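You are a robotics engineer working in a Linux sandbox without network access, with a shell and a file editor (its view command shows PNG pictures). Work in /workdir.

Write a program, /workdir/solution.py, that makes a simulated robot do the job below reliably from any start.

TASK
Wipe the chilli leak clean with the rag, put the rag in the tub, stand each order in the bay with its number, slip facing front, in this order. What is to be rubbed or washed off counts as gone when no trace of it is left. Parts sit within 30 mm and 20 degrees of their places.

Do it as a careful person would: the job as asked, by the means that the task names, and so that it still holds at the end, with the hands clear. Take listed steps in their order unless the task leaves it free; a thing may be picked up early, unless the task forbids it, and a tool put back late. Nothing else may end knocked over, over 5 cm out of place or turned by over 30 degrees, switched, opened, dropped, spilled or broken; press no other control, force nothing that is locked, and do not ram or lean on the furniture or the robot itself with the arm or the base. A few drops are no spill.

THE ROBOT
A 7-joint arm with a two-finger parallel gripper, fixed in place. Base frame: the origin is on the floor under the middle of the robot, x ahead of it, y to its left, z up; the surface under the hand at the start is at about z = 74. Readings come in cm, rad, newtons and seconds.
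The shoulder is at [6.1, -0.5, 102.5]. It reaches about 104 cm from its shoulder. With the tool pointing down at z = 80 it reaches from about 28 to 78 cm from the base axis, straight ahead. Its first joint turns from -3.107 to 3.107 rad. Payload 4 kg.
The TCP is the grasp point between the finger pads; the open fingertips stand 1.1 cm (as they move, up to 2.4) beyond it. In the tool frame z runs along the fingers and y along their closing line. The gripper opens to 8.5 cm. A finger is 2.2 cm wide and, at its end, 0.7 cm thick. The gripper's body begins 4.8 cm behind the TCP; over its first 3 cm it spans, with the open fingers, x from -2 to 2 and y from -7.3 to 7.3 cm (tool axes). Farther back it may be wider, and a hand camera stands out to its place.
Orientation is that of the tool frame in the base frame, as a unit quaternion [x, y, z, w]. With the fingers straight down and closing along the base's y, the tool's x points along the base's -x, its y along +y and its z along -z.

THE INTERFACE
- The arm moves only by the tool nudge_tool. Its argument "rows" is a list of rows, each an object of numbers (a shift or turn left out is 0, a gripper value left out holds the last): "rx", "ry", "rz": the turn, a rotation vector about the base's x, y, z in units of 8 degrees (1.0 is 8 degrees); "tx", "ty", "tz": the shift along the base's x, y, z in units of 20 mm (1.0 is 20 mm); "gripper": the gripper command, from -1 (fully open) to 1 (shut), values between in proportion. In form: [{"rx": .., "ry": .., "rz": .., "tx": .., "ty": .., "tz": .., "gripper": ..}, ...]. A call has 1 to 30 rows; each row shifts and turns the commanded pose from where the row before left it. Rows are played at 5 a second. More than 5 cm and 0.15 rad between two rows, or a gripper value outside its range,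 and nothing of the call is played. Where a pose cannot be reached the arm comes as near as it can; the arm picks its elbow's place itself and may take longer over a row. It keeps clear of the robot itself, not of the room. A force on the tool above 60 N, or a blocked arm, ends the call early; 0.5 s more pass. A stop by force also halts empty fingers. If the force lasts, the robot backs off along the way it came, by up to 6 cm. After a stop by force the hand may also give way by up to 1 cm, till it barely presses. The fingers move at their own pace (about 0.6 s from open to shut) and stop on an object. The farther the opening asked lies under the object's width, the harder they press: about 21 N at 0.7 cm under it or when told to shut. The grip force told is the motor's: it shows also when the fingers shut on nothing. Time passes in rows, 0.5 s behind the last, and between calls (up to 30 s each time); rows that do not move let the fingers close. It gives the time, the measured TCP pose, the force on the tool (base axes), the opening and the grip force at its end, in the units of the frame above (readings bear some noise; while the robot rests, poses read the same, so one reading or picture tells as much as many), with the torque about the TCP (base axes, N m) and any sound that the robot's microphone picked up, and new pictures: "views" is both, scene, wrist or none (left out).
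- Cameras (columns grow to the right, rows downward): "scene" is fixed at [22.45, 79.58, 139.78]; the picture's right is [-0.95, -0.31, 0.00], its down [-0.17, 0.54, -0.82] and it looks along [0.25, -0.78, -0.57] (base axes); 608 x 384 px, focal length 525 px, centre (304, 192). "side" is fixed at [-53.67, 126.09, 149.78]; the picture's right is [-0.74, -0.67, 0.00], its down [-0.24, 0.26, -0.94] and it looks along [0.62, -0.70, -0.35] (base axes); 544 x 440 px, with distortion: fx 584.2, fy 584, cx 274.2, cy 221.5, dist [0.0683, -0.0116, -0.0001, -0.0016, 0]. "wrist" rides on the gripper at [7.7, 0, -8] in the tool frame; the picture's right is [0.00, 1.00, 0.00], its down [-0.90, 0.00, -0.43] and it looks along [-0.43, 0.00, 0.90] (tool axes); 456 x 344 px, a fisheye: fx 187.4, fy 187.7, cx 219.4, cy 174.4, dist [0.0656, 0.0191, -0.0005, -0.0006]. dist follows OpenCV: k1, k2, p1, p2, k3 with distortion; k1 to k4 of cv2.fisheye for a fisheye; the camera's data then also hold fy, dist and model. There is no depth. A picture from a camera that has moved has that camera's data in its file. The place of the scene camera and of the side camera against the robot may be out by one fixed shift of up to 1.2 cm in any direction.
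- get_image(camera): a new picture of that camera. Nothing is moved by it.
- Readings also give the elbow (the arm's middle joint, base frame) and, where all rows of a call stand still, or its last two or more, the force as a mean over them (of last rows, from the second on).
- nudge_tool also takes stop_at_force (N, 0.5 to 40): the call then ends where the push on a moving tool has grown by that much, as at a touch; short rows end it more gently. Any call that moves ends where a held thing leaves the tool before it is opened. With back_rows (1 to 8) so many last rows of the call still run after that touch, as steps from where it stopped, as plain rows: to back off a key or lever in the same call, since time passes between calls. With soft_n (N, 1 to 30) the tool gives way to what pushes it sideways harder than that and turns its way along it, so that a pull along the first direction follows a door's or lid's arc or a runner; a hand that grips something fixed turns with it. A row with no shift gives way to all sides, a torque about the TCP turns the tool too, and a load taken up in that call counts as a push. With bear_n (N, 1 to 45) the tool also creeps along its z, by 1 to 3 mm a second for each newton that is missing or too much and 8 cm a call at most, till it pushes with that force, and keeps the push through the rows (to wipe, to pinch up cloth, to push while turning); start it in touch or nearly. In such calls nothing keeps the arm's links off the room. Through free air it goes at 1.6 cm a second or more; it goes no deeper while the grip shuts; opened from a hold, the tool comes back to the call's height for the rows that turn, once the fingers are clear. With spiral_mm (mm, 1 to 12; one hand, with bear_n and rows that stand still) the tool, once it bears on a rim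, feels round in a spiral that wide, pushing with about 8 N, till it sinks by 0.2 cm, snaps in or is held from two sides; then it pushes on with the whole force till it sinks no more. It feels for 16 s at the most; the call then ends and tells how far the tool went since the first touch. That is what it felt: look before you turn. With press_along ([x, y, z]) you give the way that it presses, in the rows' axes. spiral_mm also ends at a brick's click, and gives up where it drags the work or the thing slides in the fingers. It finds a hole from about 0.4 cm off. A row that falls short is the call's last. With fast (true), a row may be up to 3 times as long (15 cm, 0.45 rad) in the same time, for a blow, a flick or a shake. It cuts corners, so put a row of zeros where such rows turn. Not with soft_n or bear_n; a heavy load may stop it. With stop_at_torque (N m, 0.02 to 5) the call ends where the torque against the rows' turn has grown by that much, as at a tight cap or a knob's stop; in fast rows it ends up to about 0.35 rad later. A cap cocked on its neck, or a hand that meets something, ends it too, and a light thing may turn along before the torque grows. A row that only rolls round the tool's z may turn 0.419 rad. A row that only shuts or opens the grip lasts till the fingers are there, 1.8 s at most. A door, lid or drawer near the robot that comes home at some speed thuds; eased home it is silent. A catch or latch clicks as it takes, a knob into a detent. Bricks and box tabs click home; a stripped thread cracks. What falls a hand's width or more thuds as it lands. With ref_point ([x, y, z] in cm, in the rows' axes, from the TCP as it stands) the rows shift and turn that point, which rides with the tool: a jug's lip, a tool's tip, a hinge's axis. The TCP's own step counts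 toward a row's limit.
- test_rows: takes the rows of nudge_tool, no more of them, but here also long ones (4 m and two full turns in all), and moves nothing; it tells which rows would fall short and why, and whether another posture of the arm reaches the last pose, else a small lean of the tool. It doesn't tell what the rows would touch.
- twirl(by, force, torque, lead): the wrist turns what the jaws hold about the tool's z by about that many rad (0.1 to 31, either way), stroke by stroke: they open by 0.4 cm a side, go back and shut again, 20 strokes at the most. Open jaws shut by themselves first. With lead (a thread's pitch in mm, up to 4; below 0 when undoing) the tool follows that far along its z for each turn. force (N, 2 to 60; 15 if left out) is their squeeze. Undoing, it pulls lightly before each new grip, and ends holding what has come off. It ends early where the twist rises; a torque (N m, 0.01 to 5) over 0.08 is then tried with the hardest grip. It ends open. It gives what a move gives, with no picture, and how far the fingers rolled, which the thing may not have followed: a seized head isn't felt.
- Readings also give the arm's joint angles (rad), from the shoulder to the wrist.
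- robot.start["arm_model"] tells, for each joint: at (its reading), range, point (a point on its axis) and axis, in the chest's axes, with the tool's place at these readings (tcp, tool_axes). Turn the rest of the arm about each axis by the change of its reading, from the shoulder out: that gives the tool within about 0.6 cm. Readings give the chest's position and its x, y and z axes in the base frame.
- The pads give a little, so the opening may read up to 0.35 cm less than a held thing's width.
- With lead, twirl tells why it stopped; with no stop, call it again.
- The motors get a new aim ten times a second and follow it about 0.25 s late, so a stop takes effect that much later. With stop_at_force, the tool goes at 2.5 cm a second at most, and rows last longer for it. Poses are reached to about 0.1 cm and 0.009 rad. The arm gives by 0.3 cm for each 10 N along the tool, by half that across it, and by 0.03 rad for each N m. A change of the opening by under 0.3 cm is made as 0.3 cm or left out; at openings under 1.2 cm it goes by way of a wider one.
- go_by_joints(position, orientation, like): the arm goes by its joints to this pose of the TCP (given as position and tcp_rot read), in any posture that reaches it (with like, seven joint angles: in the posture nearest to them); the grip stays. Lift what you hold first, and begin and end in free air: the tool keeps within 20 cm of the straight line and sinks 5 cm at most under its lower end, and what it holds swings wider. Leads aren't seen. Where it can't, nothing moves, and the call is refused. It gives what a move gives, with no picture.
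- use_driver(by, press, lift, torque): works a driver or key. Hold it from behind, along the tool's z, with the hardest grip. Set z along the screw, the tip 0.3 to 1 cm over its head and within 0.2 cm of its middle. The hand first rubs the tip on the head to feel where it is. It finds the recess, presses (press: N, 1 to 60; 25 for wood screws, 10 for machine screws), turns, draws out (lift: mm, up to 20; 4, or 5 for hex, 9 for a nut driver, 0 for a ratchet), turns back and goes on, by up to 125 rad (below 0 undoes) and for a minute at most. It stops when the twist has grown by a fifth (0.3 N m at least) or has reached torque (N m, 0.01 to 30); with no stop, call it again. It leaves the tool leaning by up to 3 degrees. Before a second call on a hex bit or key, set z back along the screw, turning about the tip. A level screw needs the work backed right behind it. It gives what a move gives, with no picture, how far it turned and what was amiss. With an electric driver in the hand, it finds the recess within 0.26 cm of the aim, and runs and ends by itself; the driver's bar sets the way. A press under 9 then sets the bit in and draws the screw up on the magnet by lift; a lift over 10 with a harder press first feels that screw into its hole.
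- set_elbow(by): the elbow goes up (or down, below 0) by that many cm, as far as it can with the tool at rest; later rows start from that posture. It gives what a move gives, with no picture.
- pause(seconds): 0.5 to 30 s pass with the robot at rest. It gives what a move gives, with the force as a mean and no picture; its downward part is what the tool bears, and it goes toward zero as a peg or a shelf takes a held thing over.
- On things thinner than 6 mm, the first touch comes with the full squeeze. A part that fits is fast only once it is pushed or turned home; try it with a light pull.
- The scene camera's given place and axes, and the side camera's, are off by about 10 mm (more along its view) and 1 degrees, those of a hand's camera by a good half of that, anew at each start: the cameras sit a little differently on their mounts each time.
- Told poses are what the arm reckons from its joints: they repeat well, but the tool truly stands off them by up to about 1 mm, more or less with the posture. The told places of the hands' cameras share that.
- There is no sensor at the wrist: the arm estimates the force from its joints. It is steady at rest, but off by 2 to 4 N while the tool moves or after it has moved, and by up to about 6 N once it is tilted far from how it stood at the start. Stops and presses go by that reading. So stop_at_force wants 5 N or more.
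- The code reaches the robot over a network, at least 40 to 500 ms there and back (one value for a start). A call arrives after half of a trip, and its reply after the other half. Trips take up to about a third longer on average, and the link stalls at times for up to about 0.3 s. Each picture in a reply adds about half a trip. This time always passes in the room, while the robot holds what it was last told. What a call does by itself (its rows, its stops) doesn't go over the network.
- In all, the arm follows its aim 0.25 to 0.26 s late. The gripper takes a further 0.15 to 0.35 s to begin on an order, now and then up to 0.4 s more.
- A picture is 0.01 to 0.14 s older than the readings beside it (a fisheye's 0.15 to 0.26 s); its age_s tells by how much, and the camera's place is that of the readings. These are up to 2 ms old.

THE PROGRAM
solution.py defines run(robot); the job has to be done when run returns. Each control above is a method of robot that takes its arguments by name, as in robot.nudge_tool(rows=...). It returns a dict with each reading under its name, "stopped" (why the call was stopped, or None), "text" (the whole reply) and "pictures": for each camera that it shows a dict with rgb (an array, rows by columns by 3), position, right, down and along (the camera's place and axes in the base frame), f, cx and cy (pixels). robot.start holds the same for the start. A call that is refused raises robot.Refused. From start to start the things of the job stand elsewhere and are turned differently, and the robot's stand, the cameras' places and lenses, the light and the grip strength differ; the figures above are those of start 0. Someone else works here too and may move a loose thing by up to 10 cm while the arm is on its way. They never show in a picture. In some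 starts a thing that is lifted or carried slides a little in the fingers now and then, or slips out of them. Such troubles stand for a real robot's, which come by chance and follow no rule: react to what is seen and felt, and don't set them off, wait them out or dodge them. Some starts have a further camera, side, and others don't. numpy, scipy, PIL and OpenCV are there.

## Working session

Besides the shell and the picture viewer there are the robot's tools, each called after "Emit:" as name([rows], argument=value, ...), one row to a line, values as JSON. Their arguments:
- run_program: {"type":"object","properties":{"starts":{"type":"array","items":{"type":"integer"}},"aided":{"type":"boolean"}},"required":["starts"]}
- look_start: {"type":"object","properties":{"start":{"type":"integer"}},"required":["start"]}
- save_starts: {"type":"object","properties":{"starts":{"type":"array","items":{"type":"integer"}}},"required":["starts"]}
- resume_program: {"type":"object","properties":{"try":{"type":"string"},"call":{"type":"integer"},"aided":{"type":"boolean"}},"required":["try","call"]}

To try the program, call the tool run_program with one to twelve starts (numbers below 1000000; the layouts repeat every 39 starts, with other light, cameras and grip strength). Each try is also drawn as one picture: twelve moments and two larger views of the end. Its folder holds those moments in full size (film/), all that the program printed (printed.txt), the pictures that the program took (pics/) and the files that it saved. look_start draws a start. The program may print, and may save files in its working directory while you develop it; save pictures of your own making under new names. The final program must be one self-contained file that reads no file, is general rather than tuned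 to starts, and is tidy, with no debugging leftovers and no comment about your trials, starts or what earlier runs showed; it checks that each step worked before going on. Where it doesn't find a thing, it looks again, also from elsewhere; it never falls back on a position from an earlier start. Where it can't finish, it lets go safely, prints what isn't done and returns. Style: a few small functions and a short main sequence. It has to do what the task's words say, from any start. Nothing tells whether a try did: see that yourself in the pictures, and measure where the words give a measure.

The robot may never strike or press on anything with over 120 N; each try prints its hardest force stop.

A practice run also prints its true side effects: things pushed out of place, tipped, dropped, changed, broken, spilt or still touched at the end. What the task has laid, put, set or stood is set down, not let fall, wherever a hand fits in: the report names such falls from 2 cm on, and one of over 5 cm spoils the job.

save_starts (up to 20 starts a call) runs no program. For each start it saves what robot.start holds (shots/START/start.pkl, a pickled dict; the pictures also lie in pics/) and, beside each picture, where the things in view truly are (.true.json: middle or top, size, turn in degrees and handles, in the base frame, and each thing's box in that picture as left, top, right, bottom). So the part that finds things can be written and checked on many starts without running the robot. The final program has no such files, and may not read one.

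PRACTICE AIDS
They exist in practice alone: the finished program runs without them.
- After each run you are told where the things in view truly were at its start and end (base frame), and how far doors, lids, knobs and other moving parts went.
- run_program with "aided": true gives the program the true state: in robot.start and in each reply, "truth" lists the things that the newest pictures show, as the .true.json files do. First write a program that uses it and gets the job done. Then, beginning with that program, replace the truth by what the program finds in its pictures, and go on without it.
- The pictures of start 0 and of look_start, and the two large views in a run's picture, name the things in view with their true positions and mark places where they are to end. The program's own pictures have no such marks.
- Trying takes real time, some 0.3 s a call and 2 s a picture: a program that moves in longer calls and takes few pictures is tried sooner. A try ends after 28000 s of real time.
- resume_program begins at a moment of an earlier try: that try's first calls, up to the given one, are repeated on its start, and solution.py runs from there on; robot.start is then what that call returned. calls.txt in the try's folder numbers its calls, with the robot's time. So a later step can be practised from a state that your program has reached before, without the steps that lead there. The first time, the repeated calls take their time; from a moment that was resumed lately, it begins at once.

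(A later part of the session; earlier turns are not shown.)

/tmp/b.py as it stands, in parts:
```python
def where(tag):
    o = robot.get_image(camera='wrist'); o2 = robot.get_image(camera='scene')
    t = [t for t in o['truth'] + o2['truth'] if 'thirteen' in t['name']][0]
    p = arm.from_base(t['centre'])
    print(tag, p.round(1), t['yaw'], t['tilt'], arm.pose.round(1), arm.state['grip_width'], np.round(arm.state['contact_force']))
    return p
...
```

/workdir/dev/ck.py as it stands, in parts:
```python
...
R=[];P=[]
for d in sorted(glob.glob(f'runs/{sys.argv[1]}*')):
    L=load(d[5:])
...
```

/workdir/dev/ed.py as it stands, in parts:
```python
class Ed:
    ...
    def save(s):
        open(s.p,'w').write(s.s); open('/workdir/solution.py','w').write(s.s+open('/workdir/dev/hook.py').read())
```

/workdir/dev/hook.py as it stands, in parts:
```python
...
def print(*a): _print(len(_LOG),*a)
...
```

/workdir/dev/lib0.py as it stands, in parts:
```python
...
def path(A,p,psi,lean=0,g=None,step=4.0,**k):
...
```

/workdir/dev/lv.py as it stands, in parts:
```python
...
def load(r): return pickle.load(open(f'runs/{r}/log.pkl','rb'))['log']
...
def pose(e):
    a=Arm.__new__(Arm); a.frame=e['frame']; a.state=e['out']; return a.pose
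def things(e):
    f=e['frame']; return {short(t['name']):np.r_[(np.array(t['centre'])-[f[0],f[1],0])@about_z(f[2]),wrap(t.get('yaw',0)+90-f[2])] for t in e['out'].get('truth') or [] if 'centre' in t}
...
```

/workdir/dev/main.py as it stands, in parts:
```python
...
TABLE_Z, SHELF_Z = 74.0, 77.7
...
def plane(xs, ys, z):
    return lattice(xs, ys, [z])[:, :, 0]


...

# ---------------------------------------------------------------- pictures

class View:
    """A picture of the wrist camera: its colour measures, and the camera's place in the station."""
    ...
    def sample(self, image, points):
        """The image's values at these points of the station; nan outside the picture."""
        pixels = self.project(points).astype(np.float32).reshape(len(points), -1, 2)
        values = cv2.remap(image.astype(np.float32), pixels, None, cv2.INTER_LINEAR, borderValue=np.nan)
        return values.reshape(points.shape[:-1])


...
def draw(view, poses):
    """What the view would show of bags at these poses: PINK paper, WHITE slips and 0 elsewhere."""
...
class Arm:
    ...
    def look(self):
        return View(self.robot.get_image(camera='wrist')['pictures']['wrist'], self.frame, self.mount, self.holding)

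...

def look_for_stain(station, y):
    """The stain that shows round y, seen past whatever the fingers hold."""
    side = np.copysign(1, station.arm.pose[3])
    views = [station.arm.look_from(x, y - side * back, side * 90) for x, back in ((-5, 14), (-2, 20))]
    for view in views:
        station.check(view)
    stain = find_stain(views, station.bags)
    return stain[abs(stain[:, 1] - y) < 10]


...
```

View /workdir/start0/pics/000_scene.png

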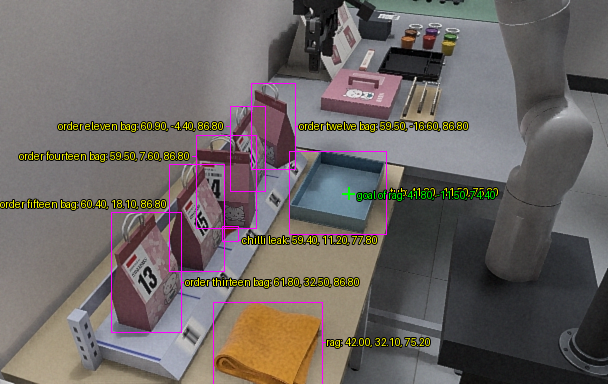

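Emit:
run_program(starts=[23,25,26,27,28,29,31,32,33,36], aided=true)

```text
start 23: the program ran to its end; ended at 443 s after 206 calls; force stops 0; side effects: none; picture: runs/017_start23/film.png
truly, at the start (base frame, cm): rag middle [47.0, 37.1, 75.2], its own corners [[42.5, 43.6, 74.3], [42.0, 42.4, 74.9], [39.8, 41.9, 74.3], [41.2, 43.1, 75.8]], 31% lying open; chilli leak middle [64.4, 16.2, 77.8], turned -90.0 degrees; tub top [46.8, -6.5, 74.4], turned -90.0 degrees; order eleven bag middle [66.0, -1.1, 86.8], turned 170.0 degrees; order twelve bag middle [63.5, -11.5, 86.8], turned -167.0 degrees; order thirteen bag middle [65.9, 37.6, 86.8], turned -176.0 degrees; order fourteen bag middle [66.1, 15.6, 86.8], turned -86.0 degrees; order fifteen bag middle [65.3, 27.7, 86.8], turned -86.0 degrees
truly, at the end (base frame, cm): rag middle [47.4, -6.4, 76.5], its own corners [[48.3, -12.9, 75.3], [49.7, -12.3, 74.8], [52.8, -11.5, 74.7], [51.3, -13.1, 76.2]], 22% lying open; chilli leak middle [64.4, 16.2, 77.8], turned -90.0 degrees; tub top [46.8, -6.5, 74.4], turned -90.0 degrees; order eleven bag middle [66.4, 39.5, 86.8], turned -90.0 degrees; order twelve bag middle [66.3, 26.9, 86.8], turned -91.0 degrees; order thirteen bag middle [66.3, 14.4, 86.8], turned -90.0 degrees; order fourteen bag middle [66.3, 2.5, 86.8], turned -90.0 degrees; order fifteen bag middle [66.3, -9.8, 86.8], turned -90.0 degrees; tub middle [46.8, -6.5, 75.8], turned -90.0 degrees
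31 Looking again: order 14 is not where it should be
calls 206 t None cpu 12

start 25: the program ran to its end; ended at 379 s after 193 calls; force stops 0; side effects: none; picture: runs/017_start25/film.png
truly, at the start (base frame, cm): rag middle [47.0, 22.1, 75.2], its own corners [[42.5, 28.6, 74.3], [42.0, 27.4, 74.9], [39.8, 26.9, 74.3], [41.2, 28.1, 75.8]], 31% lying open; chilli leak middle [64.4, 1.2, 77.8], turned -90.0 degrees; tub top [46.8, -21.5, 74.4], turned -90.0 degrees; order eleven bag middle [64.8, -14.7, 86.8], turned -85.0 degrees; order twelve bag middle [67.2, -26.7, 86.8], turned 72.0 degrees; order thirteen bag middle [64.8, 26.7, 86.8], turned 57.0 degrees; order fourteen bag middle [65.1, 2.0, 86.8], turned -89.0 degrees; order fifteen bag middle [65.3, 14.3, 86.8], turned -82.0 degrees; cleaner bottle middle [33.5, 58.0, 81.0], turned 0.0 degrees
truly, at the end (base frame, cm): rag middle [46.6, -21.2, 76.8], its own corners [[47.4, -27.9, 74.9], [48.6, -27.1, 75.1], [50.8, -26.7, 74.7], [49.2, -28.0, 76.5]], 21% lying open; tub top [46.8, -21.5, 74.4], turned -90.0 degrees; order eleven bag middle [66.3, 25.1, 86.8], turned -90.0 degrees; order twelve bag middle [66.4, 13.0, 86.8], turned -90.0 degrees; order thirteen bag middle [66.4, 0.6, 86.8], turned -90.0 degrees; order fourteen bag middle [66.3, -12.7, 86.8], turned -90.0 degrees; order fifteen bag middle [66.3, -25.1, 86.8], turned -90.0 degrees
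calls 193 t None cpu 10

start 26: the program ran to its end; ended at 419 s after 190 calls; force stops 0; side effects: none; picture: runs/017_start26/film.png
truly, at the start (base frame, cm): rag middle [45.3, -7.1, 75.2], its own corners [[46.7, 0.8, 74.3], [45.6, 0.3, 74.9], [43.7, 1.5, 74.3], [45.5, 1.3, 75.8]], 31% lying open; chilli leak middle [42.8, -34.1, 77.8], turned -135.0 degrees; tub top [14.3, -37.7, 74.4], turned -135.0 degrees; order eleven bag middle [35.9, -46.4, 86.8], turned 50.0 degrees; order twelve bag middle [25.3, -53.7, 86.8], turned -142.0 degrees; order thirteen bag middle [61.1, -20.0, 86.8], turned -133.0 degrees; order fourteen bag middle [42.9, -36.7, 86.8], turned -140.0 degrees; order fifteen bag middle [52.0, -27.2, 86.8], turned -130.0 degrees
truly, at the end (base frame, cm): rag middle [15.1, -38.0, 76.7], its own corners [[10.4, -42.7, 75.9], [12.2, -43.2, 74.7], [14.1, -44.9, 74.7], [12.7, -45.0, 76.2]], 21% lying open; chilli leak middle [42.8, -34.1, 77.8], turned -135.0 degrees; tub top [14.3, -37.7, 74.4], turned -135.0 degrees; order eleven bag middle [61.1, -18.3, 86.8], turned -135.0 degrees; order twelve bag middle [52.1, -27.5, 86.8], turned -135.0 degrees; order thirteen bag middle [43.2, -36.6, 86.8], turned -135.0 degrees; order fourteen bag middle [35.4, -44.4, 86.8], turned -135.0 degrees; order fifteen bag middle [25.6, -54.1, 86.8], turned -135.0 degrees
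calls 190 t None cpu 10

start 27: the program ran to its end; ended at 382 s after 191 calls; force stops 0; side effects: none; picture: runs/017_start27/film.png
truly, at the start (base frame, cm): rag middle [37.0, 17.1, 75.2], its own corners [[32.5, 23.6, 74.3], [32.0, 22.4, 74.9], [29.8, 21.9, 74.3], [31.2, 23.1, 75.8]], 31% lying open; chilli leak middle [54.4, -3.8, 77.8], turned -90.0 degrees; tub top [36.8, -26.5, 74.4], turned -90.0 degrees; order eleven bag middle [56.2, -18.3, 86.8], turned -96.0 degrees; order twelve bag middle [52.1, -32.3, 86.8], turned -95.0 degrees; order thirteen bag middle [54.4, 19.6, 86.8], turned -118.0 degrees; order fourteen bag middle [55.5, -5.3, 86.8], turned -92.0 degrees; order fifteen bag middle [56.0, 7.1, 86.8], turned -91.0 degrees; tub middle [36.8, -26.5, 75.8], turned -90.0 degrees
truly, at the end (base frame, cm): rag middle [37.9, -26.7, 76.6], its own corners [[38.5, -33.2, 74.9], [39.5, -32.3, 75.2], [39.3, -32.0, 74.7], [42.2, -33.2, 76.2]], 22% lying open; chilli leak middle [54.4, -3.8, 77.8], turned -90.0 degrees; tub top [36.8, -26.5, 74.4], turned -90.0 degrees; order eleven bag middle [56.4, 20.0, 86.8], turned -90.0 degrees; order twelve bag middle [56.3, 7.5, 86.8], turned -90.0 degrees; order thirteen bag middle [56.3, -5.4, 86.8], turned -90.0 degrees; order fourteen bag middle [56.4, -17.7, 86.8], turned -90.0 degrees; order fifteen bag middle [56.4, -30.2, 86.8], turned -90.0 degrees
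calls 191 t None cpu 9

start 28: the program ran to its end; ended at 419 s after 190 calls; force stops 0; side effects: none; picture: runs/017_start28/film.png
truly, at the start (base frame, cm): rag middle [42.0, 37.1, 75.2], its own corners [[37.5, 43.6, 74.3], [37.0, 42.5, 74.9], [34.8, 42.0, 74.3], [36.2, 43.1, 75.8]], 31% lying open; chilli leak middle [59.4, 16.2, 77.8], turned -90.0 degrees; tub top [41.8, -6.5, 74.4], turned -90.0 degrees; order eleven bag middle [61.6, 1.6, 86.8], turned -91.0 degrees; order twelve bag middle [59.2, -10.8, 86.8], turned 171.0 degrees; order thirteen bag middle [63.2, 40.9, 86.8], turned -90.0 degrees; order fourteen bag middle [61.0, 15.0, 86.8], turned -93.0 degrees; order fifteen bag middle [59.8, 26.5, 86.8], turned -86.0 degrees; tub middle [41.8, -6.5, 75.8], turned -90.0 degrees
truly, at the end (base frame, cm): rag middle [42.3, -5.7, 76.7], its own corners [[43.8, -11.2, 74.7], [43.9, -10.3, 74.7], [46.8, -9.8, 74.7], [45.4, -12.1, 75.3]], 20% lying open; chilli leak middle [59.4, 16.2, 77.8], turned -90.0 degrees; tub top [41.8, -6.5, 74.4], turned -90.0 degrees; order eleven bag middle [61.2, 39.9, 86.8], turned -90.0 degrees; order twelve bag middle [61.3, 27.1, 86.8], turned -90.0 degrees; order thirteen bag middle [61.4, 14.6, 86.8], turned -90.0 degrees; order fourteen bag middle [61.3, 2.3, 86.8], turned -90.0 degrees; order fifteen bag middle [61.3, -10.4, 86.8], turned -90.0 degrees
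calls 190 t None cpu 9

start 29: the program ran to its end; ended at 411 s after 189 calls; force stops 0; side effects: none; picture: runs/017_start29/film.png
truly, at the start (base frame, cm): rag middle [42.0, 22.1, 75.2], its own corners [[37.5, 28.6, 74.3], [37.0, 27.5, 74.9], [34.8, 27.0, 74.3], [36.2, 28.1, 75.8]], 31% lying open; chilli leak middle [59.4, 1.2, 77.8], turned -90.0 degrees; tub top [41.8, -21.5, 74.4], turned -90.0 degrees; order eleven bag middle [61.9, -16.8, 86.8], turned -83.0 degrees; order twelve bag middle [58.6, -28.6, 86.8], turned -5.0 degrees; order thirteen bag middle [59.6, 23.1, 86.8], turned -86.0 degrees; order fourteen bag middle [61.0, 0.0, 86.8], turned -93.0 degrees; order fifteen bag middle [60.2, 11.5, 86.8], turned -91.0 degrees; tub middle [41.8, -21.5, 75.8], turned -90.0 degrees
truly, at the end (base frame, cm): rag middle [42.3, -21.0, 76.9], its own corners [[42.5, -27.5, 76.2], [43.9, -27.0, 74.7], [46.4, -26.8, 74.7], [44.8, -28.2, 77.7]], 22% lying open; chilli leak middle [59.4, 1.2, 77.8], turned -90.0 degrees; tub top [41.8, -21.5, 74.4], turned -90.0 degrees; order eleven bag middle [61.3, 25.1, 86.8], turned -90.0 degrees; order twelve bag middle [61.2, 12.9, 86.8], turned -90.0 degrees; order thirteen bag middle [61.2, -0.5, 86.8], turned -90.0 degrees; order fourteen bag middle [61.1, -12.7, 86.8], turned -91.0 degrees; order fifteen bag middle [61.2, -25.3, 86.8], turned -90.0 degrees
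calls 189 t None cpu 9

start 31: the program ran to its end; ended at 395 s after 192 calls; force stops 0; side effects: none; picture: runs/017_start31/film.png
truly, at the start (base frame, cm): rag middle [47.0, 32.1, 75.2], its own corners [[42.5, 38.6, 74.3], [42.0, 37.5, 74.9], [39.8, 37.0, 74.3], [41.2, 38.1, 75.8]], 31% lying open; chilli leak middle [64.4, 11.2, 77.8], turned -90.0 degrees; tub top [46.8, -11.5, 74.4], turned -90.0 degrees; order eleven bag middle [65.3, -2.9, 86.8], turned -90.0 degrees; order twelve bag middle [65.1, -14.3, 86.8], turned 96.0 degrees; order thirteen bag middle [65.2, 34.2, 86.8], turned -89.0 degrees; order fourteen bag middle [66.8, 9.6, 86.8], turned -97.0 degrees; order fifteen bag middle [66.1, 21.7, 86.8], turned -78.0 degrees
truly, at the end (base frame, cm): rag middle [46.9, -11.3, 76.7], its own corners [[48.9, -17.6, 74.7], [50.1, -16.6, 74.9], [52.1, -15.9, 74.7], [50.8, -17.6, 76.0]], 22% lying open; chilli leak middle [64.4, 11.2, 77.8], turned -90.0 degrees; tub top [46.8, -11.5, 74.4], turned -90.0 degrees; order eleven bag middle [66.2, 35.1, 86.8], turned -90.0 degrees; order twelve bag middle [66.2, 22.7, 86.8], turned -90.0 degrees; order thirteen bag middle [66.2, 9.7, 86.8], turned -90.0 degrees; order fourteen bag middle [66.1, -2.6, 86.8], turned -90.0 degrees; order fifteen bag middle [66.0, -15.2, 86.8], turned -90.0 degrees
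calls 192 t None cpu 9

start 32: the program ran to its end; ended at 451 s after 202 calls; force stops 0; side effects: none; picture: runs/017_start32/film.png
truly, at the start (base frame, cm): rag middle [37.0, 22.1, 75.2], its own corners [[32.5, 28.6, 74.3], [32.0, 27.5, 74.9], [29.8, 27.0, 74.3], [31.2, 28.1, 75.8]], 31% lying open; chilli leak middle [54.4, 1.2, 77.8], turned -90.0 degrees; tub top [36.8, -21.5, 74.4], turned -90.0 degrees; order eleven bag middle [56.0, -12.5, 86.8], turned -86.0 degrees; order twelve bag middle [56.0, -25.0, 86.8], turned -95.0 degrees; order thirteen bag middle [56.3, 24.1, 86.8], turned -89.0 degrees; order fourteen bag middle [56.2, -0.6, 86.8], turned -95.0 degrees; order fifteen bag middle [56.0, 12.5, 86.8], turned -85.0 degrees
truly, at the end (base frame, cm): rag middle [37.5, -21.2, 76.7], its own corners [[38.3, -27.3, 74.8], [39.4, -26.4, 74.7], [42.1, -25.9, 74.7], [41.2, -28.3, 77.1]], 22% lying open; chilli leak middle [54.4, 1.2, 77.8], turned -90.0 degrees; tub top [36.8, -21.5, 74.4], turned -90.0 degrees; order eleven bag middle [56.1, 24.9, 86.8], turned -90.0 degrees; order twelve bag middle [56.2, 12.7, 86.8], turned -90.0 degrees; order thirteen bag middle [56.2, -0.1, 86.8], turned -90.0 degrees; order fourteen bag middle [56.3, -12.5, 86.8], turned -90.0 degrees; order fifteen bag middle [56.4, -24.8, 86.8], turned -90.0 degrees; tub middle [36.8, -21.5, 75.8], turned -90.0 degrees
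65 Looking again: order 15 is not where it should be
calls 202 t None cpu 12

start 33: the program ran to its end; ended at 358 s after 192 calls; force stops 0; side effects: none; picture: runs/017_start33/film.png
truly, at the start (base frame, cm): rag middle [47.0, 32.1, 75.2], its own corners [[42.5, 38.6, 74.3], [42.0, 37.5, 74.9], [39.8, 37.0, 74.3], [41.2, 38.1, 75.8]], 31% lying open; chilli leak middle [64.4, 11.2, 77.8], turned -90.0 degrees; tub top [46.8, -11.5, 74.4], turned -90.0 degrees; order eleven bag middle [64.7, -5.2, 86.8], turned -134.0 degrees; order twelve bag middle [65.1, -17.2, 86.8], turned 165.0 degrees; order thirteen bag middle [62.6, 33.0, 86.8], turned -58.0 degrees; order fourteen bag middle [65.6, 7.8, 86.8], turned -27.0 degrees; order fifteen bag middle [66.0, 19.3, 86.8], turned -79.0 degrees
truly, at the end (base frame, cm): rag middle [47.2, -11.1, 76.6], its own corners [[48.0, -17.6, 75.0], [49.9, -17.1, 74.8], [52.2, -16.6, 74.7], [49.7, -18.1, 76.2]], 22% lying open; chilli leak middle [64.4, 11.2, 77.8], turned -90.0 degrees; tub top [46.8, -11.5, 74.4], turned -90.0 degrees; order eleven bag middle [66.3, 34.7, 86.8], turned -90.0 degrees; order twelve bag middle [66.3, 22.3, 86.8], turned -90.0 degrees; order thirteen bag middle [66.2, 9.8, 86.8], turned -90.0 degrees; order fourteen bag middle [66.3, -1.9, 86.8], turned -90.0 degrees; order fifteen bag middle [66.2, -15.0, 86.8], turned -90.0 degrees
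calls 192 t None cpu 10

start 36: the program ran to its end; ended at 402 s after 191 calls; force stops 0; side effects: none; picture: runs/017_start36/film.png
truly, at the start (base frame, cm): rag middle [42.0, 32.1, 75.2], its own corners [[37.5, 38.6, 74.3], [37.0, 37.5, 74.9], [34.8, 37.0, 74.3], [36.2, 38.1, 75.8]], 31% lying open; chilli leak middle [59.4, 11.2, 77.8], turned -90.0 degrees; tub top [41.8, -11.5, 74.4], turned -90.0 degrees; order eleven bag middle [61.3, -2.7, 86.8], turned -90.0 degrees; order twelve bag middle [61.0, -15.0, 86.8], turned -95.0 degrees; order thirteen bag middle [57.0, 35.7, 86.8], turned 92.0 degrees; order fourteen bag middle [61.6, 10.0, 86.8], turned -90.0 degrees; order fifteen bag middle [62.0, 23.1, 86.8], turned -84.0 degrees; tub middle [41.8, -11.5, 75.8], turned -90.0 degrees
truly, at the end (base frame, cm): rag middle [42.4, -11.0, 76.8], its own corners [[42.2, -17.9, 75.6], [43.3, -16.9, 74.7], [46.0, -16.8, 74.7], [45.4, -18.0, 76.6]], 22% lying open; chilli leak middle [59.4, 11.2, 77.8], turned -90.0 degrees; tub top [41.8, -11.5, 74.4], turned -90.0 degrees; order eleven bag middle [61.4, 35.1, 86.8], turned -90.0 degrees; order twelve bag middle [61.2, 22.5, 86.8], turned -90.0 degrees; order thirteen bag middle [61.5, 10.3, 86.8], turned -90.0 degrees; order fourteen bag middle [61.5, -2.8, 86.8], turned -90.0 degrees; order fifteen bag middle [61.5, -15.2, 86.8], turned -90.0 degrees
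calls 191 t None cpu 9
```

```bash
cd /workdir; python dev/ev.py 017; python dev/clean.py 017; cp /tmp/o.png /tmp/clean.png; python dev/lv.py 017_start23 18 50
```

```text
017_start23 rubs 2 rag [0.6 0.1]
017_start25 rubs 2 rag [-0.2  0.3]
017_start26 rubs 2 rag [0.8 0.4]
017_start27 rubs 2 rag [ 1.1 -0.2]
017_start28 rubs 2 rag [0.5 0.8]
017_start29 rubs 2 rag [0.5 0.5]
017_start31 rubs 2 rag [0.1 0.2]
017_start32 rubs 2 rag [0.7 0.3]
017_start33 rubs 2 rag [0.4 0.4]
017_start36 rubs 2 rag [0.6 0.5]
18 grip<carry_bag<park_bag<make_room 2 [ -9.2 -26.1 103.9  -0.1  -0.2] q 0.1 0.6 0.6 1.2 -0.3 1.5 0.5 w 5.13 F [ 1 -1 -1]  
19 move<travel<look_from<carry_bag 16 [-22.   -2.9 104.1  89.9  -0.1] q 0.5 0.2 0.2 1.6 -0.0 1.3 1.3 w 5.13 F [ 0 -4 -2]  
21 move<travel<carry_bag<park_bag 8 [  0.    0.8 100.9  96.    0.1] q 0.3 0.8 0.2 0.7 -0.2 1.6 1.5 w 5.13 F [-1 -2 -1]  
23 feel<carry_bag<park_bag<make_room 16 [ 0.1  0.8 93.2 96.1  0.3] q 0.3 0.8 0.2 0.9 -0.2 1.4 1.5 w 5.13 F [ 1 -1  0]  
24 grip<carry_bag<park_bag<make_room 2 [ 0.   0.8 93.2 96.  -0. ] q 0.3 0.8 0.2 0.9 -0.2 1.4 1.5 w 0.72 F [ 0 -2 -2]   14[ 0.1  0.5 86.8  5.9]
25 move<carry_bag<park_bag<make_room 3 [ 0.1  0.9 94.4 96.  -0.2] q 0.3 0.8 0.2 0.9 -0.2 1.4 1.5 w 0.72 F [ 0 -2 -3]   14[ 0.1  0.5 87.9  5.9]
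26 move<carry_bag<park_bag<make_room 15 [-25.   -3.   90.6  89.9   0.2] q 0.5 0.3 0.3 2.0 -0.1 0.9 1.4 w 0.91 F [-1 -1 -3]   14[-25.   -2.5  83.8  -0.1]
27 feel<lower<carry_bag<park_bag 3 [-25.   -3.   90.3  89.9   0.2] q 0.5 0.3 0.2 2.0 -0.1 0.8 1.4 w 0.87 F [ 0 -3 -2] in row 3: the force on the tool chang 
28 grip<carry_bag<park_bag<make_room 2 [-25.   -3.   90.3  89.9   0.2] q 0.5 0.3 0.2 2.0 -0.1 0.8 1.4 w 5.09 F [-2 -2  0]   14[-25.1  -1.9  83.1  -0.1]
29 move<carry_bag<park_bag<make_room 7 [-25.   -3.  101.   89.9   0.3] q 0.5 0.2 0.2 1.8 -0.1 1.2 1.3 w 5.09 F [0 0 0]  
31 grip<let_go<<module> 2 [-25.   -3.  101.   89.9   0.2] q 0.5 0.2 0.2 1.8 -0.1 1.2 1.3 w 5.09 F [0 0 0]  
32 rise<let_go<<module> 3 [-25.   -3.  104.1  89.8  -0.2] q 0.5 0.2 0.2 1.7 -0.0 1.3 1.3 w 5.09 F [-1 -3 -1]  
33 rise<unwind<look_over<survey 3 [-25.1  -3.  108.   89.8  -0.2] q 0.5 0.1 0.2 1.6 -0.0 1.4 1.3 w 5.09 F [ 0 -2  0]  
34 unwind<look_over<survey<<module> 0 [-14.   -0.  112.   91.2   0. ] q 0.4 0.4 0.2 1.1 -0.1 1.6 1.4 w 5.09 F [ 0  0 -3]  
36 move<travel<look_from<look_over<su 30 [-19.1  25.1 104.  -95.9  -0.1] q 1.1 0.8 0.8 0.9 -0.5 1.7 -2.1 w 5.09 F [ 0 -2  1]  
37 move<travel<look_from<look_over<su 1 [-19.1  25.1 104.  -95.9   0. ] q 1.1 0.8 0.8 0.9 -0.5 1.7 -2.1 w 5.09 F [ 0 -1  1]  
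39 rise<unwind<travel<look_from<look_ 3 [-19.1  25.1 108.1 -95.7  -0.2] q 1.1 0.7 0.8 0.8 -0.5 1.8 -2.2 w 5.09 F [ 1 -1 -1]  
40 unwind<travel<look_from<look_over< 0 [-14.   -0.  112.  -81.9   0. ] q 0.5 0.4 0.4 1.1 -0.2 1.6 -1.6 w 5.09 F [ 0 -1 -1]  
41 move<travel<look_from<look_over<su 9 [ -19.     7.   104.  -112.1   -0.1] q 0.8 0.4 0.5 1.4 -0.2 1.4 -2.3 w 5.09 F [-1  0  1]  
43 move<travel<look_from<look_over<su 7 [ -19.1  -11.   104.  -114.7    0.2] q 0.5 0.3 0.5 1.6 -0.1 1.3 -1.9 w 5.09 F [ 0 -1 -1]  
45 move<travel<look_from<look_over<su 20 [ -8.  -25.9 104.   -0.1  -0.3] q -0.1 0.6 0.2 1.1 -0.1 1.5 0.3 w 5.09 F [ 0 -2  0]  
47 move<travel<look_from<look_over<su 7 [ -7.9  -8.9 104.   -0.1   0.5] q 0.2 0.5 0.1 1.2 -0.1 1.4 -0.1 w 5.09 F [ 0 -2 -1]  
49 move<travel<look_from<look_over<su 7 [ -8.    8.9 104.    0.1  -0.1] q 0.5 0.7 0.1 0.9 -0.1 1.6 -0.4 w 5.09 F [-2 -2  0]  
```

View /tmp/clean.png

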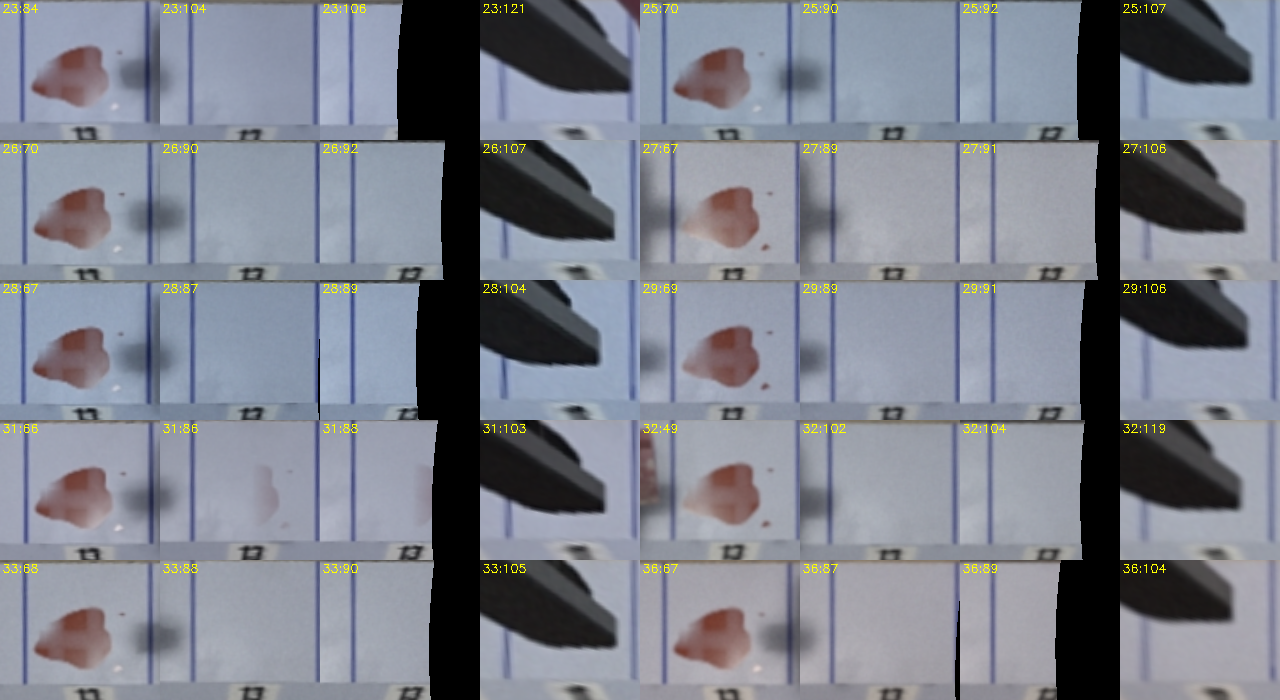

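```bash
cd /workdir; cat > dev/clean2.py <<'EOF'
# best view of the leak zone after the last rub, contrast-stretched: clean2.py PREFIX
import sys,glob; sys.path.insert(0,'dev')
from lv import *
from PIL import Image
cells=plane(np.arange(6,-8,-.1),np.arange(9,-7,-.1),SHELF_Z); core=plane(np.arange(-5,3,.5),np.arange(-3,7,.5),SHELF_Z); tiles=[]
def tile(e,label):
    v=View(e['out']['pictures']['wrist'],e['frame'],e['mount'])
    im=np.nan_to_num(np.stack([v.sample(v.picture['rgb'][...,c],cells) for c in range(3)],-1)); med=np.median(im[30:110,30:130].reshape(-1,3),0)
    im=((im/med-1)*2.2*170+170).clip(0,255).astype(np.uint8).copy(); cv2.putText(im,label,(2,12),0,.4,(255,255,0),1); return im
for d in sorted(glob.glob(f'runs/{sys.argv[1]}*'),key=lambda d:int(d.split('start')[1])):
    L=load(d[5:]); last=max([i for i,e in enumerate(L) if 'rub' in e['by']],default=0); sc=[]
    for i,e in enumerate(L):
        if i>last and e['call']=='get_image':
            v=View(e['out']['pictures']['wrist'],e['frame'],e['mount'],True)
            free=v.known&(cv2.dilate(draw(v,e['bags']),np.ones((9,9)))==0)
            sc.append((np.nan_to_num(v.sample(free,core)).mean()-np.linalg.norm(v.eye-[0,2,SHELF_Z])/500,i))
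    tiles+=[tile(L[i],d.split('start')[1]+':'+str(i)) for s,i in sorted(sc)[::-1][:2]]
while len(tiles)%8: tiles.append(tiles[0]*0)
Image.fromarray(np.vstack([np.hstack(tiles[k:k+8]) for k in range(0,len(tiles),8)])).save('/tmp/o.png')
EOF
python dev/clean2.py 017; python dev/lv.py 017_start31 66 100 | cut -c1-200; python - <<'EOF'
import sys; sys.path.insert(0,'dev')
from lv import *
for r in ('017_start31','017_start33','017_start27'):
    L=load(r)
    for i,e in enumerate(L):
        if 'rub' in e['by'] and 'bear_n' in e['args']:
            s=e['stain']; print(r,i,s.min(0),s.max(0),len(e['args']['rows']),pose(e),things(e).get('rag'),e['out']['text'][-200:] if i<90 and r.endswith('31') else '')
EOF
```

```text
67 move<travel<look_from<look_for_sta 5 [ -2.  -18.3 104.1  89.9   0. ] q 0.0 0.7 0.4 0.9 -0.2 1.6 1.8 w 5.08 F [0 1 2]  
69 grip<take_rag<wipe_leak 2 [ -2.  -18.3 104.1  89.9  -0.2] q 0.0 0.7 0.4 0.9 -0.2 1.6 1.8 w 8.52 F [0 1 2]  
70 move<travel<take_rag<wipe_leak 13 [-18.8  21.2 104.   89.9  -0.1] q 0.8 0.5 0.3 1.2 -0.2 1.4 1.0 w 8.52 F [ 0 -1  1]  
72 move<travel<take_rag<wipe_leak 4 [-19.5  22.2 104.   89.9  -0.1] q 0.9 0.5 0.3 1.2 -0.2 1.4 1.0 w 8.52 F [ 1 -2  1]  
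73 move<take_rag<wipe_leak 6 [-19.5  22.2  83.   90.   -0.2] q 0.8 0.7 0.3 1.6 -0.2 0.9 1.1 w 8.52 F [ 1 -1  2]  
74 feel<lower<take_rag<wipe_leak 18 [-19.4  22.3  76.5  90.   -0.1] q 0.8 0.8 0.3 1.6 -0.3 0.7 1.1 w 8.6 F [-1 -1  4] in row 16: the force on the tool chan 
75 knead<take_rag<wipe_leak 15 [-19.1  22.5  77.7  90.    0.6] q 0.8 0.8 0.2 1.6 -0.3 0.8 1.1 w 2.48 F [ 2  0 12]   rag[-18.9  22.2  75.7  90. ]
76 move<take_rag<wipe_leak 8 [-19.5  22.3  83.   89.9  -0.1] q 0.8 0.7 0.3 1.5 -0.2 0.9 1.1 w 2.04 F [ 0 -1  0]   rag[-19.5  21.9  80.4  90. ]
77 move<take_rag<wipe_leak 9 [-19.5  22.3 104.   89.9  -0. ] q 0.8 0.5 0.3 1.2 -0.1 1.4 1.0 w 2.04 F [0 0 0]   rag[-19.4  21.9 101.4  90. ]
78 move<travel<rub<wipe_leak 29 [ -1.8   1.8 103.9 -89.8   0.1] q 0.5 0.8 1.0 0.8 -0.7 1.7 -1.4 w 1.76 F [1 0 1]   rag[ -1.9   2.1 101.   90. ]
79 move<rub<wipe_leak 7 [ -1.8   1.7  86.7 -89.5  -0. ] q 0.6 1.0 0.9 1.2 -0.7 1.3 -1.3 w 1.76 F [ 0 -1  2]   rag[-1.8  2.  83.8 90. ]
80 feel<lower<rub<wipe_leak 14 [ -1.7   1.6  82.8 -90.    0. ] q 0.6 1.0 0.9 1.2 -0.8 1.2 -1.3 w 1.76 F [ 0 -2  4] in row 11: the force on the tool chan  rag[-1.8  2.  80.2 90. ]
81 rub<wipe_leak<<module> 30 [ -1.4   2.7  81.7 -90.   -0.5] q 0.6 1.0 0.8 1.2 -0.8 1.2 -1.3 w 1.8 F [0 3 9]   rag[-1.4  3.2 79.5 90. ]
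82 rub<wipe_leak<<module> 22 [ -1.8   2.1  81.6 -90.1  -0.5] q 0.6 1.0 0.8 1.3 -0.7 1.2 -1.3 w 1.76 F [ 2  3 10]   rag[-1.9  2.6 79.5 90. ]
83 move<rub<wipe_leak 6 [ -1.9   1.7  85.  -90.   -0.2] q 0.6 0.9 0.8 1.2 -0.7 1.2 -1.3 w 1.76 F [1 0 0]   rag[-2.   2.1 82.2 90. ]
84 move<rub<wipe_leak 8 [ -2.    1.7 104.  -90.    0.1] q 0.5 0.8 0.9 0.8 -0.6 1.7 -1.5 w 1.76 F [1 0 1]   rag[ -2.    2.1 101.2  90. ]
85 move<travel<look_from<look_for_sta 7 [ -4.9  15.8 103.9 -89.8   0.2] q 0.7 0.8 0.9 0.7 -0.6 1.7 -1.7 w 1.76 F [ 1 -1  1]   rag[ -4.9  16.1 101.2  90. ]
87 move<travel<look_from<look_for_sta 5 [ -2.1  21.7 104.  -90.1  -1.9] q 0.7 1.0 0.8 0.5 -0.7 1.8 -1.9 w 1.76 F [ 0 -1  1]   rag[ -2.1  22.1 101.2  90. ]
89 move<travel<rub<wipe_leak 8 [ -1.7   1.7 104.  -90.    0.2] q 0.5 0.8 0.9 0.8 -0.6 1.7 -1.5 w 1.76 F [1 0 2]   rag[ -1.8   2.  101.2  90. ]
90 move<rub<wipe_leak 7 [ -1.7   1.7  86.7 -90.1   0.3] q 0.6 0.9 0.8 1.2 -0.7 1.3 -1.4 w 1.64 F [-1 -1  1]   rag[-1.7  2.  83.9 90. ]
91 feel<lower<rub<wipe_leak 14 [ -1.7   1.6  82.3 -90.3  -0.1] q 0.6 1.0 0.8 1.2 -0.7 1.2 -1.3 w 1.64 F [2 0 3] in row 12: the force on the tool chan  rag[-1.8  2.  79.8 90. ]
92 rub<wipe_leak<<module> 30 [ -1.3   2.7  81.7 -89.6  -0.4] q 0.6 1.0 0.7 1.2 -0.7 1.2 -1.4 w 1.64 F [-1  3  9]   rag[-1.4  3.1 79.5 90. ]
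93 rub<wipe_leak<<module> 22 [ -1.7   2.1  81.7 -89.6  -0.3] q 0.5 1.0 0.7 1.2 -0.6 1.1 -1.4 w 1.64 F [2 4 9]   rag[-1.8  2.5 79.5 90. ]
94 move<rub<wipe_leak 6 [ -1.9   1.7  85.1 -89.8   0.1] q 0.5 0.9 0.7 1.2 -0.6 1.2 -1.4 w 1.64 F [1 0 0]   rag[-1.9  2.1 82.3 90. ]
95 move<rub<wipe_leak 8 [ -1.9   1.7 104.1 -89.8   0.1] q 0.5 0.8 0.8 0.8 -0.5 1.7 -1.5 w 1.64 F [ 0 -1 -1]   rag[ -2.    2.  101.3  90. ]
96 move<travel<look_from<stow_rag 8 [-19.2  -4.7 103.9 -89.8   0.1] q 0.8 0.3 0.9 1.6 -0.3 1.3 -1.4 w 1.64 F [0 0 1]   rag[-19.2  -4.3 101.1  90. ]
98 move<travel<lay_rag<stow_rag 7 [-19.3 -21.8 104.  -90.1  -0.1] q 0.4 0.4 0.9 1.6 -0.3 1.4 -1.0 w 1.64 F [1 0 1]   rag[-19.3 -21.4 101.2  90. ]
99 move<lay_rag<stow_rag 8 [-19.3 -21.8  85.  -90.1  -0.1] q 0.2 0.6 0.8 1.9 -0.6 0.9 -0.8 w 1.64 F [0 0 2]   rag[-19.3 -21.4  82.2  90. ]
100 feel<lower<lay_rag<stow_rag 18 [-19.2 -21.8  79.5 -90.1  -0.1] q 0.2 0.7 0.7 1.9 -0.7 0.7 -0.7 w 1.64 F [2 0 3] in row 14: the force on the tool chan  rag[-19.2 -21.4  76.9  90. ]
017_start31 81 [-4.8 -2. ] [1.2 5.4] 30 [ -1.4   2.7  81.7 -90.   -0.5] [-1.4  3.2 79.5 90. ] .316]
elbow: [36.41, 19.41, 124.2]
joints allow a turn about the tool's z of: [1.92, -5.411]
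chest position: [-0.01, 0.0, 102.48]
chest axes: [[1.0, 0.0, 0.0002], [0.0, 1.0, 0.0], [-0.0002, 0.0, 1.0]]
017_start31 82 [-4.8 -2. ] [1.2 5.4] 22 [ -1.8   2.1  81.6 -90.1  -0.5] [-1.9  2.6 79.5 90. ] .314]
elbow: [36.18, 18.69, 125.1]
joints allow a turn about the tool's z of: [1.92, -5.411]
chest position: [-0.02, 0.0, 102.48]
chest axes: [[1.0, 0.0, 0.0002], [0.0, 1.0, 0.0], [-0.0002, 0.0, 1.0]]
017_start31 92 [-4.8 -2. ] [1.2 5.4] 30 [ -1.3   2.7  81.7 -89.6  -0.4] [-1.4  3.1 79.5 90. ] 
017_start31 93 [-4.8 -2. ] [1.2 5.4] 22 [ -1.7   2.1  81.7 -89.6  -0.3] [-1.8  2.5 79.5 90. ] 
017_start33 83 [-4.8 -3.6] [1.4 5.6] 30 [ -1.1   2.1  81.9 -90.2  -0.6] [-1.1  2.9 79.6 90. ] 
017_start33 84 [-4.8 -3.6] [1.4 5.6] 22 [ -1.5   1.4  81.9 -90.2  -0.4] [-1.5  2.2 79.6 90. ] 
017_start33 94 [-4.8 -3.6] [1.4 5.6] 30 [ -1.2   2.2  81.8 -89.8  -0.6] [-1.2  2.9 79.6 90. ] 
017_start33 95 [-4.8 -3.6] [1.4 5.6] 22 [ -1.6   1.3  81.9 -89.9  -0.4] [-1.7  2.1 79.6 90. ] 
017_start27 84 [-4.8 -3.6] [1.2 2.8] 30 [ -1.3   0.5  81.7 -90.2  -0.1] [-1.3  0.7 79.4 89.9] 
017_start27 85 [-4.8 -3.6] [1.2 2.8] 22 [ -1.7  -0.2  81.7 -90.3  -0.2] [-1.7  0.1 79.4 89.9] 
017_start27 95 [-4.8 -3.6] [1.2 2.8] 30 [ -1.3   0.4  81.7 -89.9  -0.4] [-1.3  0.7 79.4 89.9] 
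017_start27 96 [-4.8 -3.6] [1.2 2.8] 22 [ -1.7  -0.2  81.7 -89.8  -0.3] [-1.8 -0.  79.4 89.9] 
```

View /tmp/o.png

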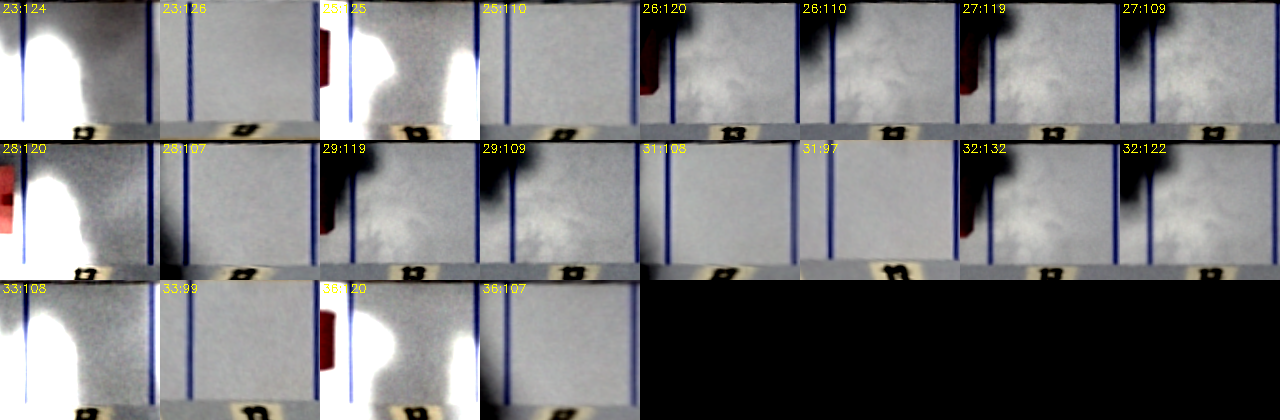

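```bash
cd /workdir; cat > dev/tr.py <<'EOF'
import sys,glob; sys.path.insert(0,'dev')
from lv import *
from PIL import Image
cells=plane(np.arange(5,-6,-.2),np.arange(12,-12,-.2),SHELF_Z); tiles=[]
for d in sorted(sum([glob.glob(f'runs/{p}*') for p in sys.argv[1:]],[]),key=lambda d:int(d.split('start')[1])):
    L=load(d[5:]); pics=[i for i,e in enumerate(L) if e['call']=='get_image' and 'look_for_stain' in e['by']]
    post=[i for i in pics if 'make_room' not in L[i]['by']][:2]; pre=[i for i in pics if 'make_room' in L[i]['by']][-2:]
    out=[]
    for ids,held in ((pre,False),(post,True)):
        maps=[]
        for i in ids:
            e=L[i]; v=View(e['out']['pictures']['wrist'],e['frame'],e['mount'],held)
            free=v.known&(cv2.dilate(draw(v,e['bags']),np.ones((9,9)))==0)
            m=v.sample(np.where(free,v.redness,np.nan),cells); m-=np.nanmedian(m); 
            w=v.sample(v.warmth,cells); w-=np.nanmedian(w[np.isfinite(m)])
            maps.append((m,w))
        for m,w in maps:
            im=np.dstack([np.nan_to_num(m)/.1*128+100,np.nan_to_num(w)/.2*128+100,np.full(m.shape,100)]).clip(0,255).astype(np.uint8); im[np.isnan(m)]=0
            im=cv2.resize(im,None,fx=1.3,fy=1.3); cv2.putText(im,d.split('start')[1],(2,10),0,.35,(255,255,255),1); tiles.append(im)
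        if held: print(d[5:],[np.round(np.nanmax(np.where(w>-.03,m,0)[:,20:-20]),3) for m,w in maps])
while len(tiles)%8: tiles.append(tiles[0]*0)
Image.fromarray(np.vstack([np.hstack(tiles[k:k+8]) for k in range(0,len(tiles),8)])).save('/tmp/o.png')
EOF
python dev/tr.py 017 014
```

```text
014_start10 [np.float32(0.026), np.float32(0.018)]
014_start12 [np.float32(0.149), np.float32(0.038)]
014_start13 [np.float32(0.019), np.float32(0.02)]
014_start14 [np.float32(0.017), np.float32(0.021)]
014_start15 [np.float32(0.016), np.float32(0.014)]
014_start16 [np.float32(0.016), np.float32(0.018)]
014_start17 [np.float32(0.023), np.float32(0.023)]
014_start18 [np.float32(0.02), np.float32(0.022)]
014_start19 [np.float32(0.04), np.float32(0.03)]
014_start20 [np.float32(0.021), np.float32(0.024)]
014_start21 [np.float32(0.017), np.float32(0.014)]
014_start22 [np.float32(0.031), np.float32(0.023)]
017_start23 [np.float32(0.016), np.float32(0.017)]
017_start25 [np.float32(0.023), np.float32(0.019)]
017_start26 [np.float32(0.022), np.float32(0.017)]
017_start27 [np.float32(0.021), np.float32(0.025)]
017_start28 [np.float32(0.024), np.float32(0.017)]
017_start29 [np.float32(0.022), np.float32(0.026)]
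017_start31 [np.float32(0.075), np.float32(0.084)]
017_start32 [np.float32(0.026), np.float32(0.015)]
017_start33 [np.float32(0.021), np.float32(0.019)]
017_start36 [np.float32(0.019), np.float32(0.017)]
```

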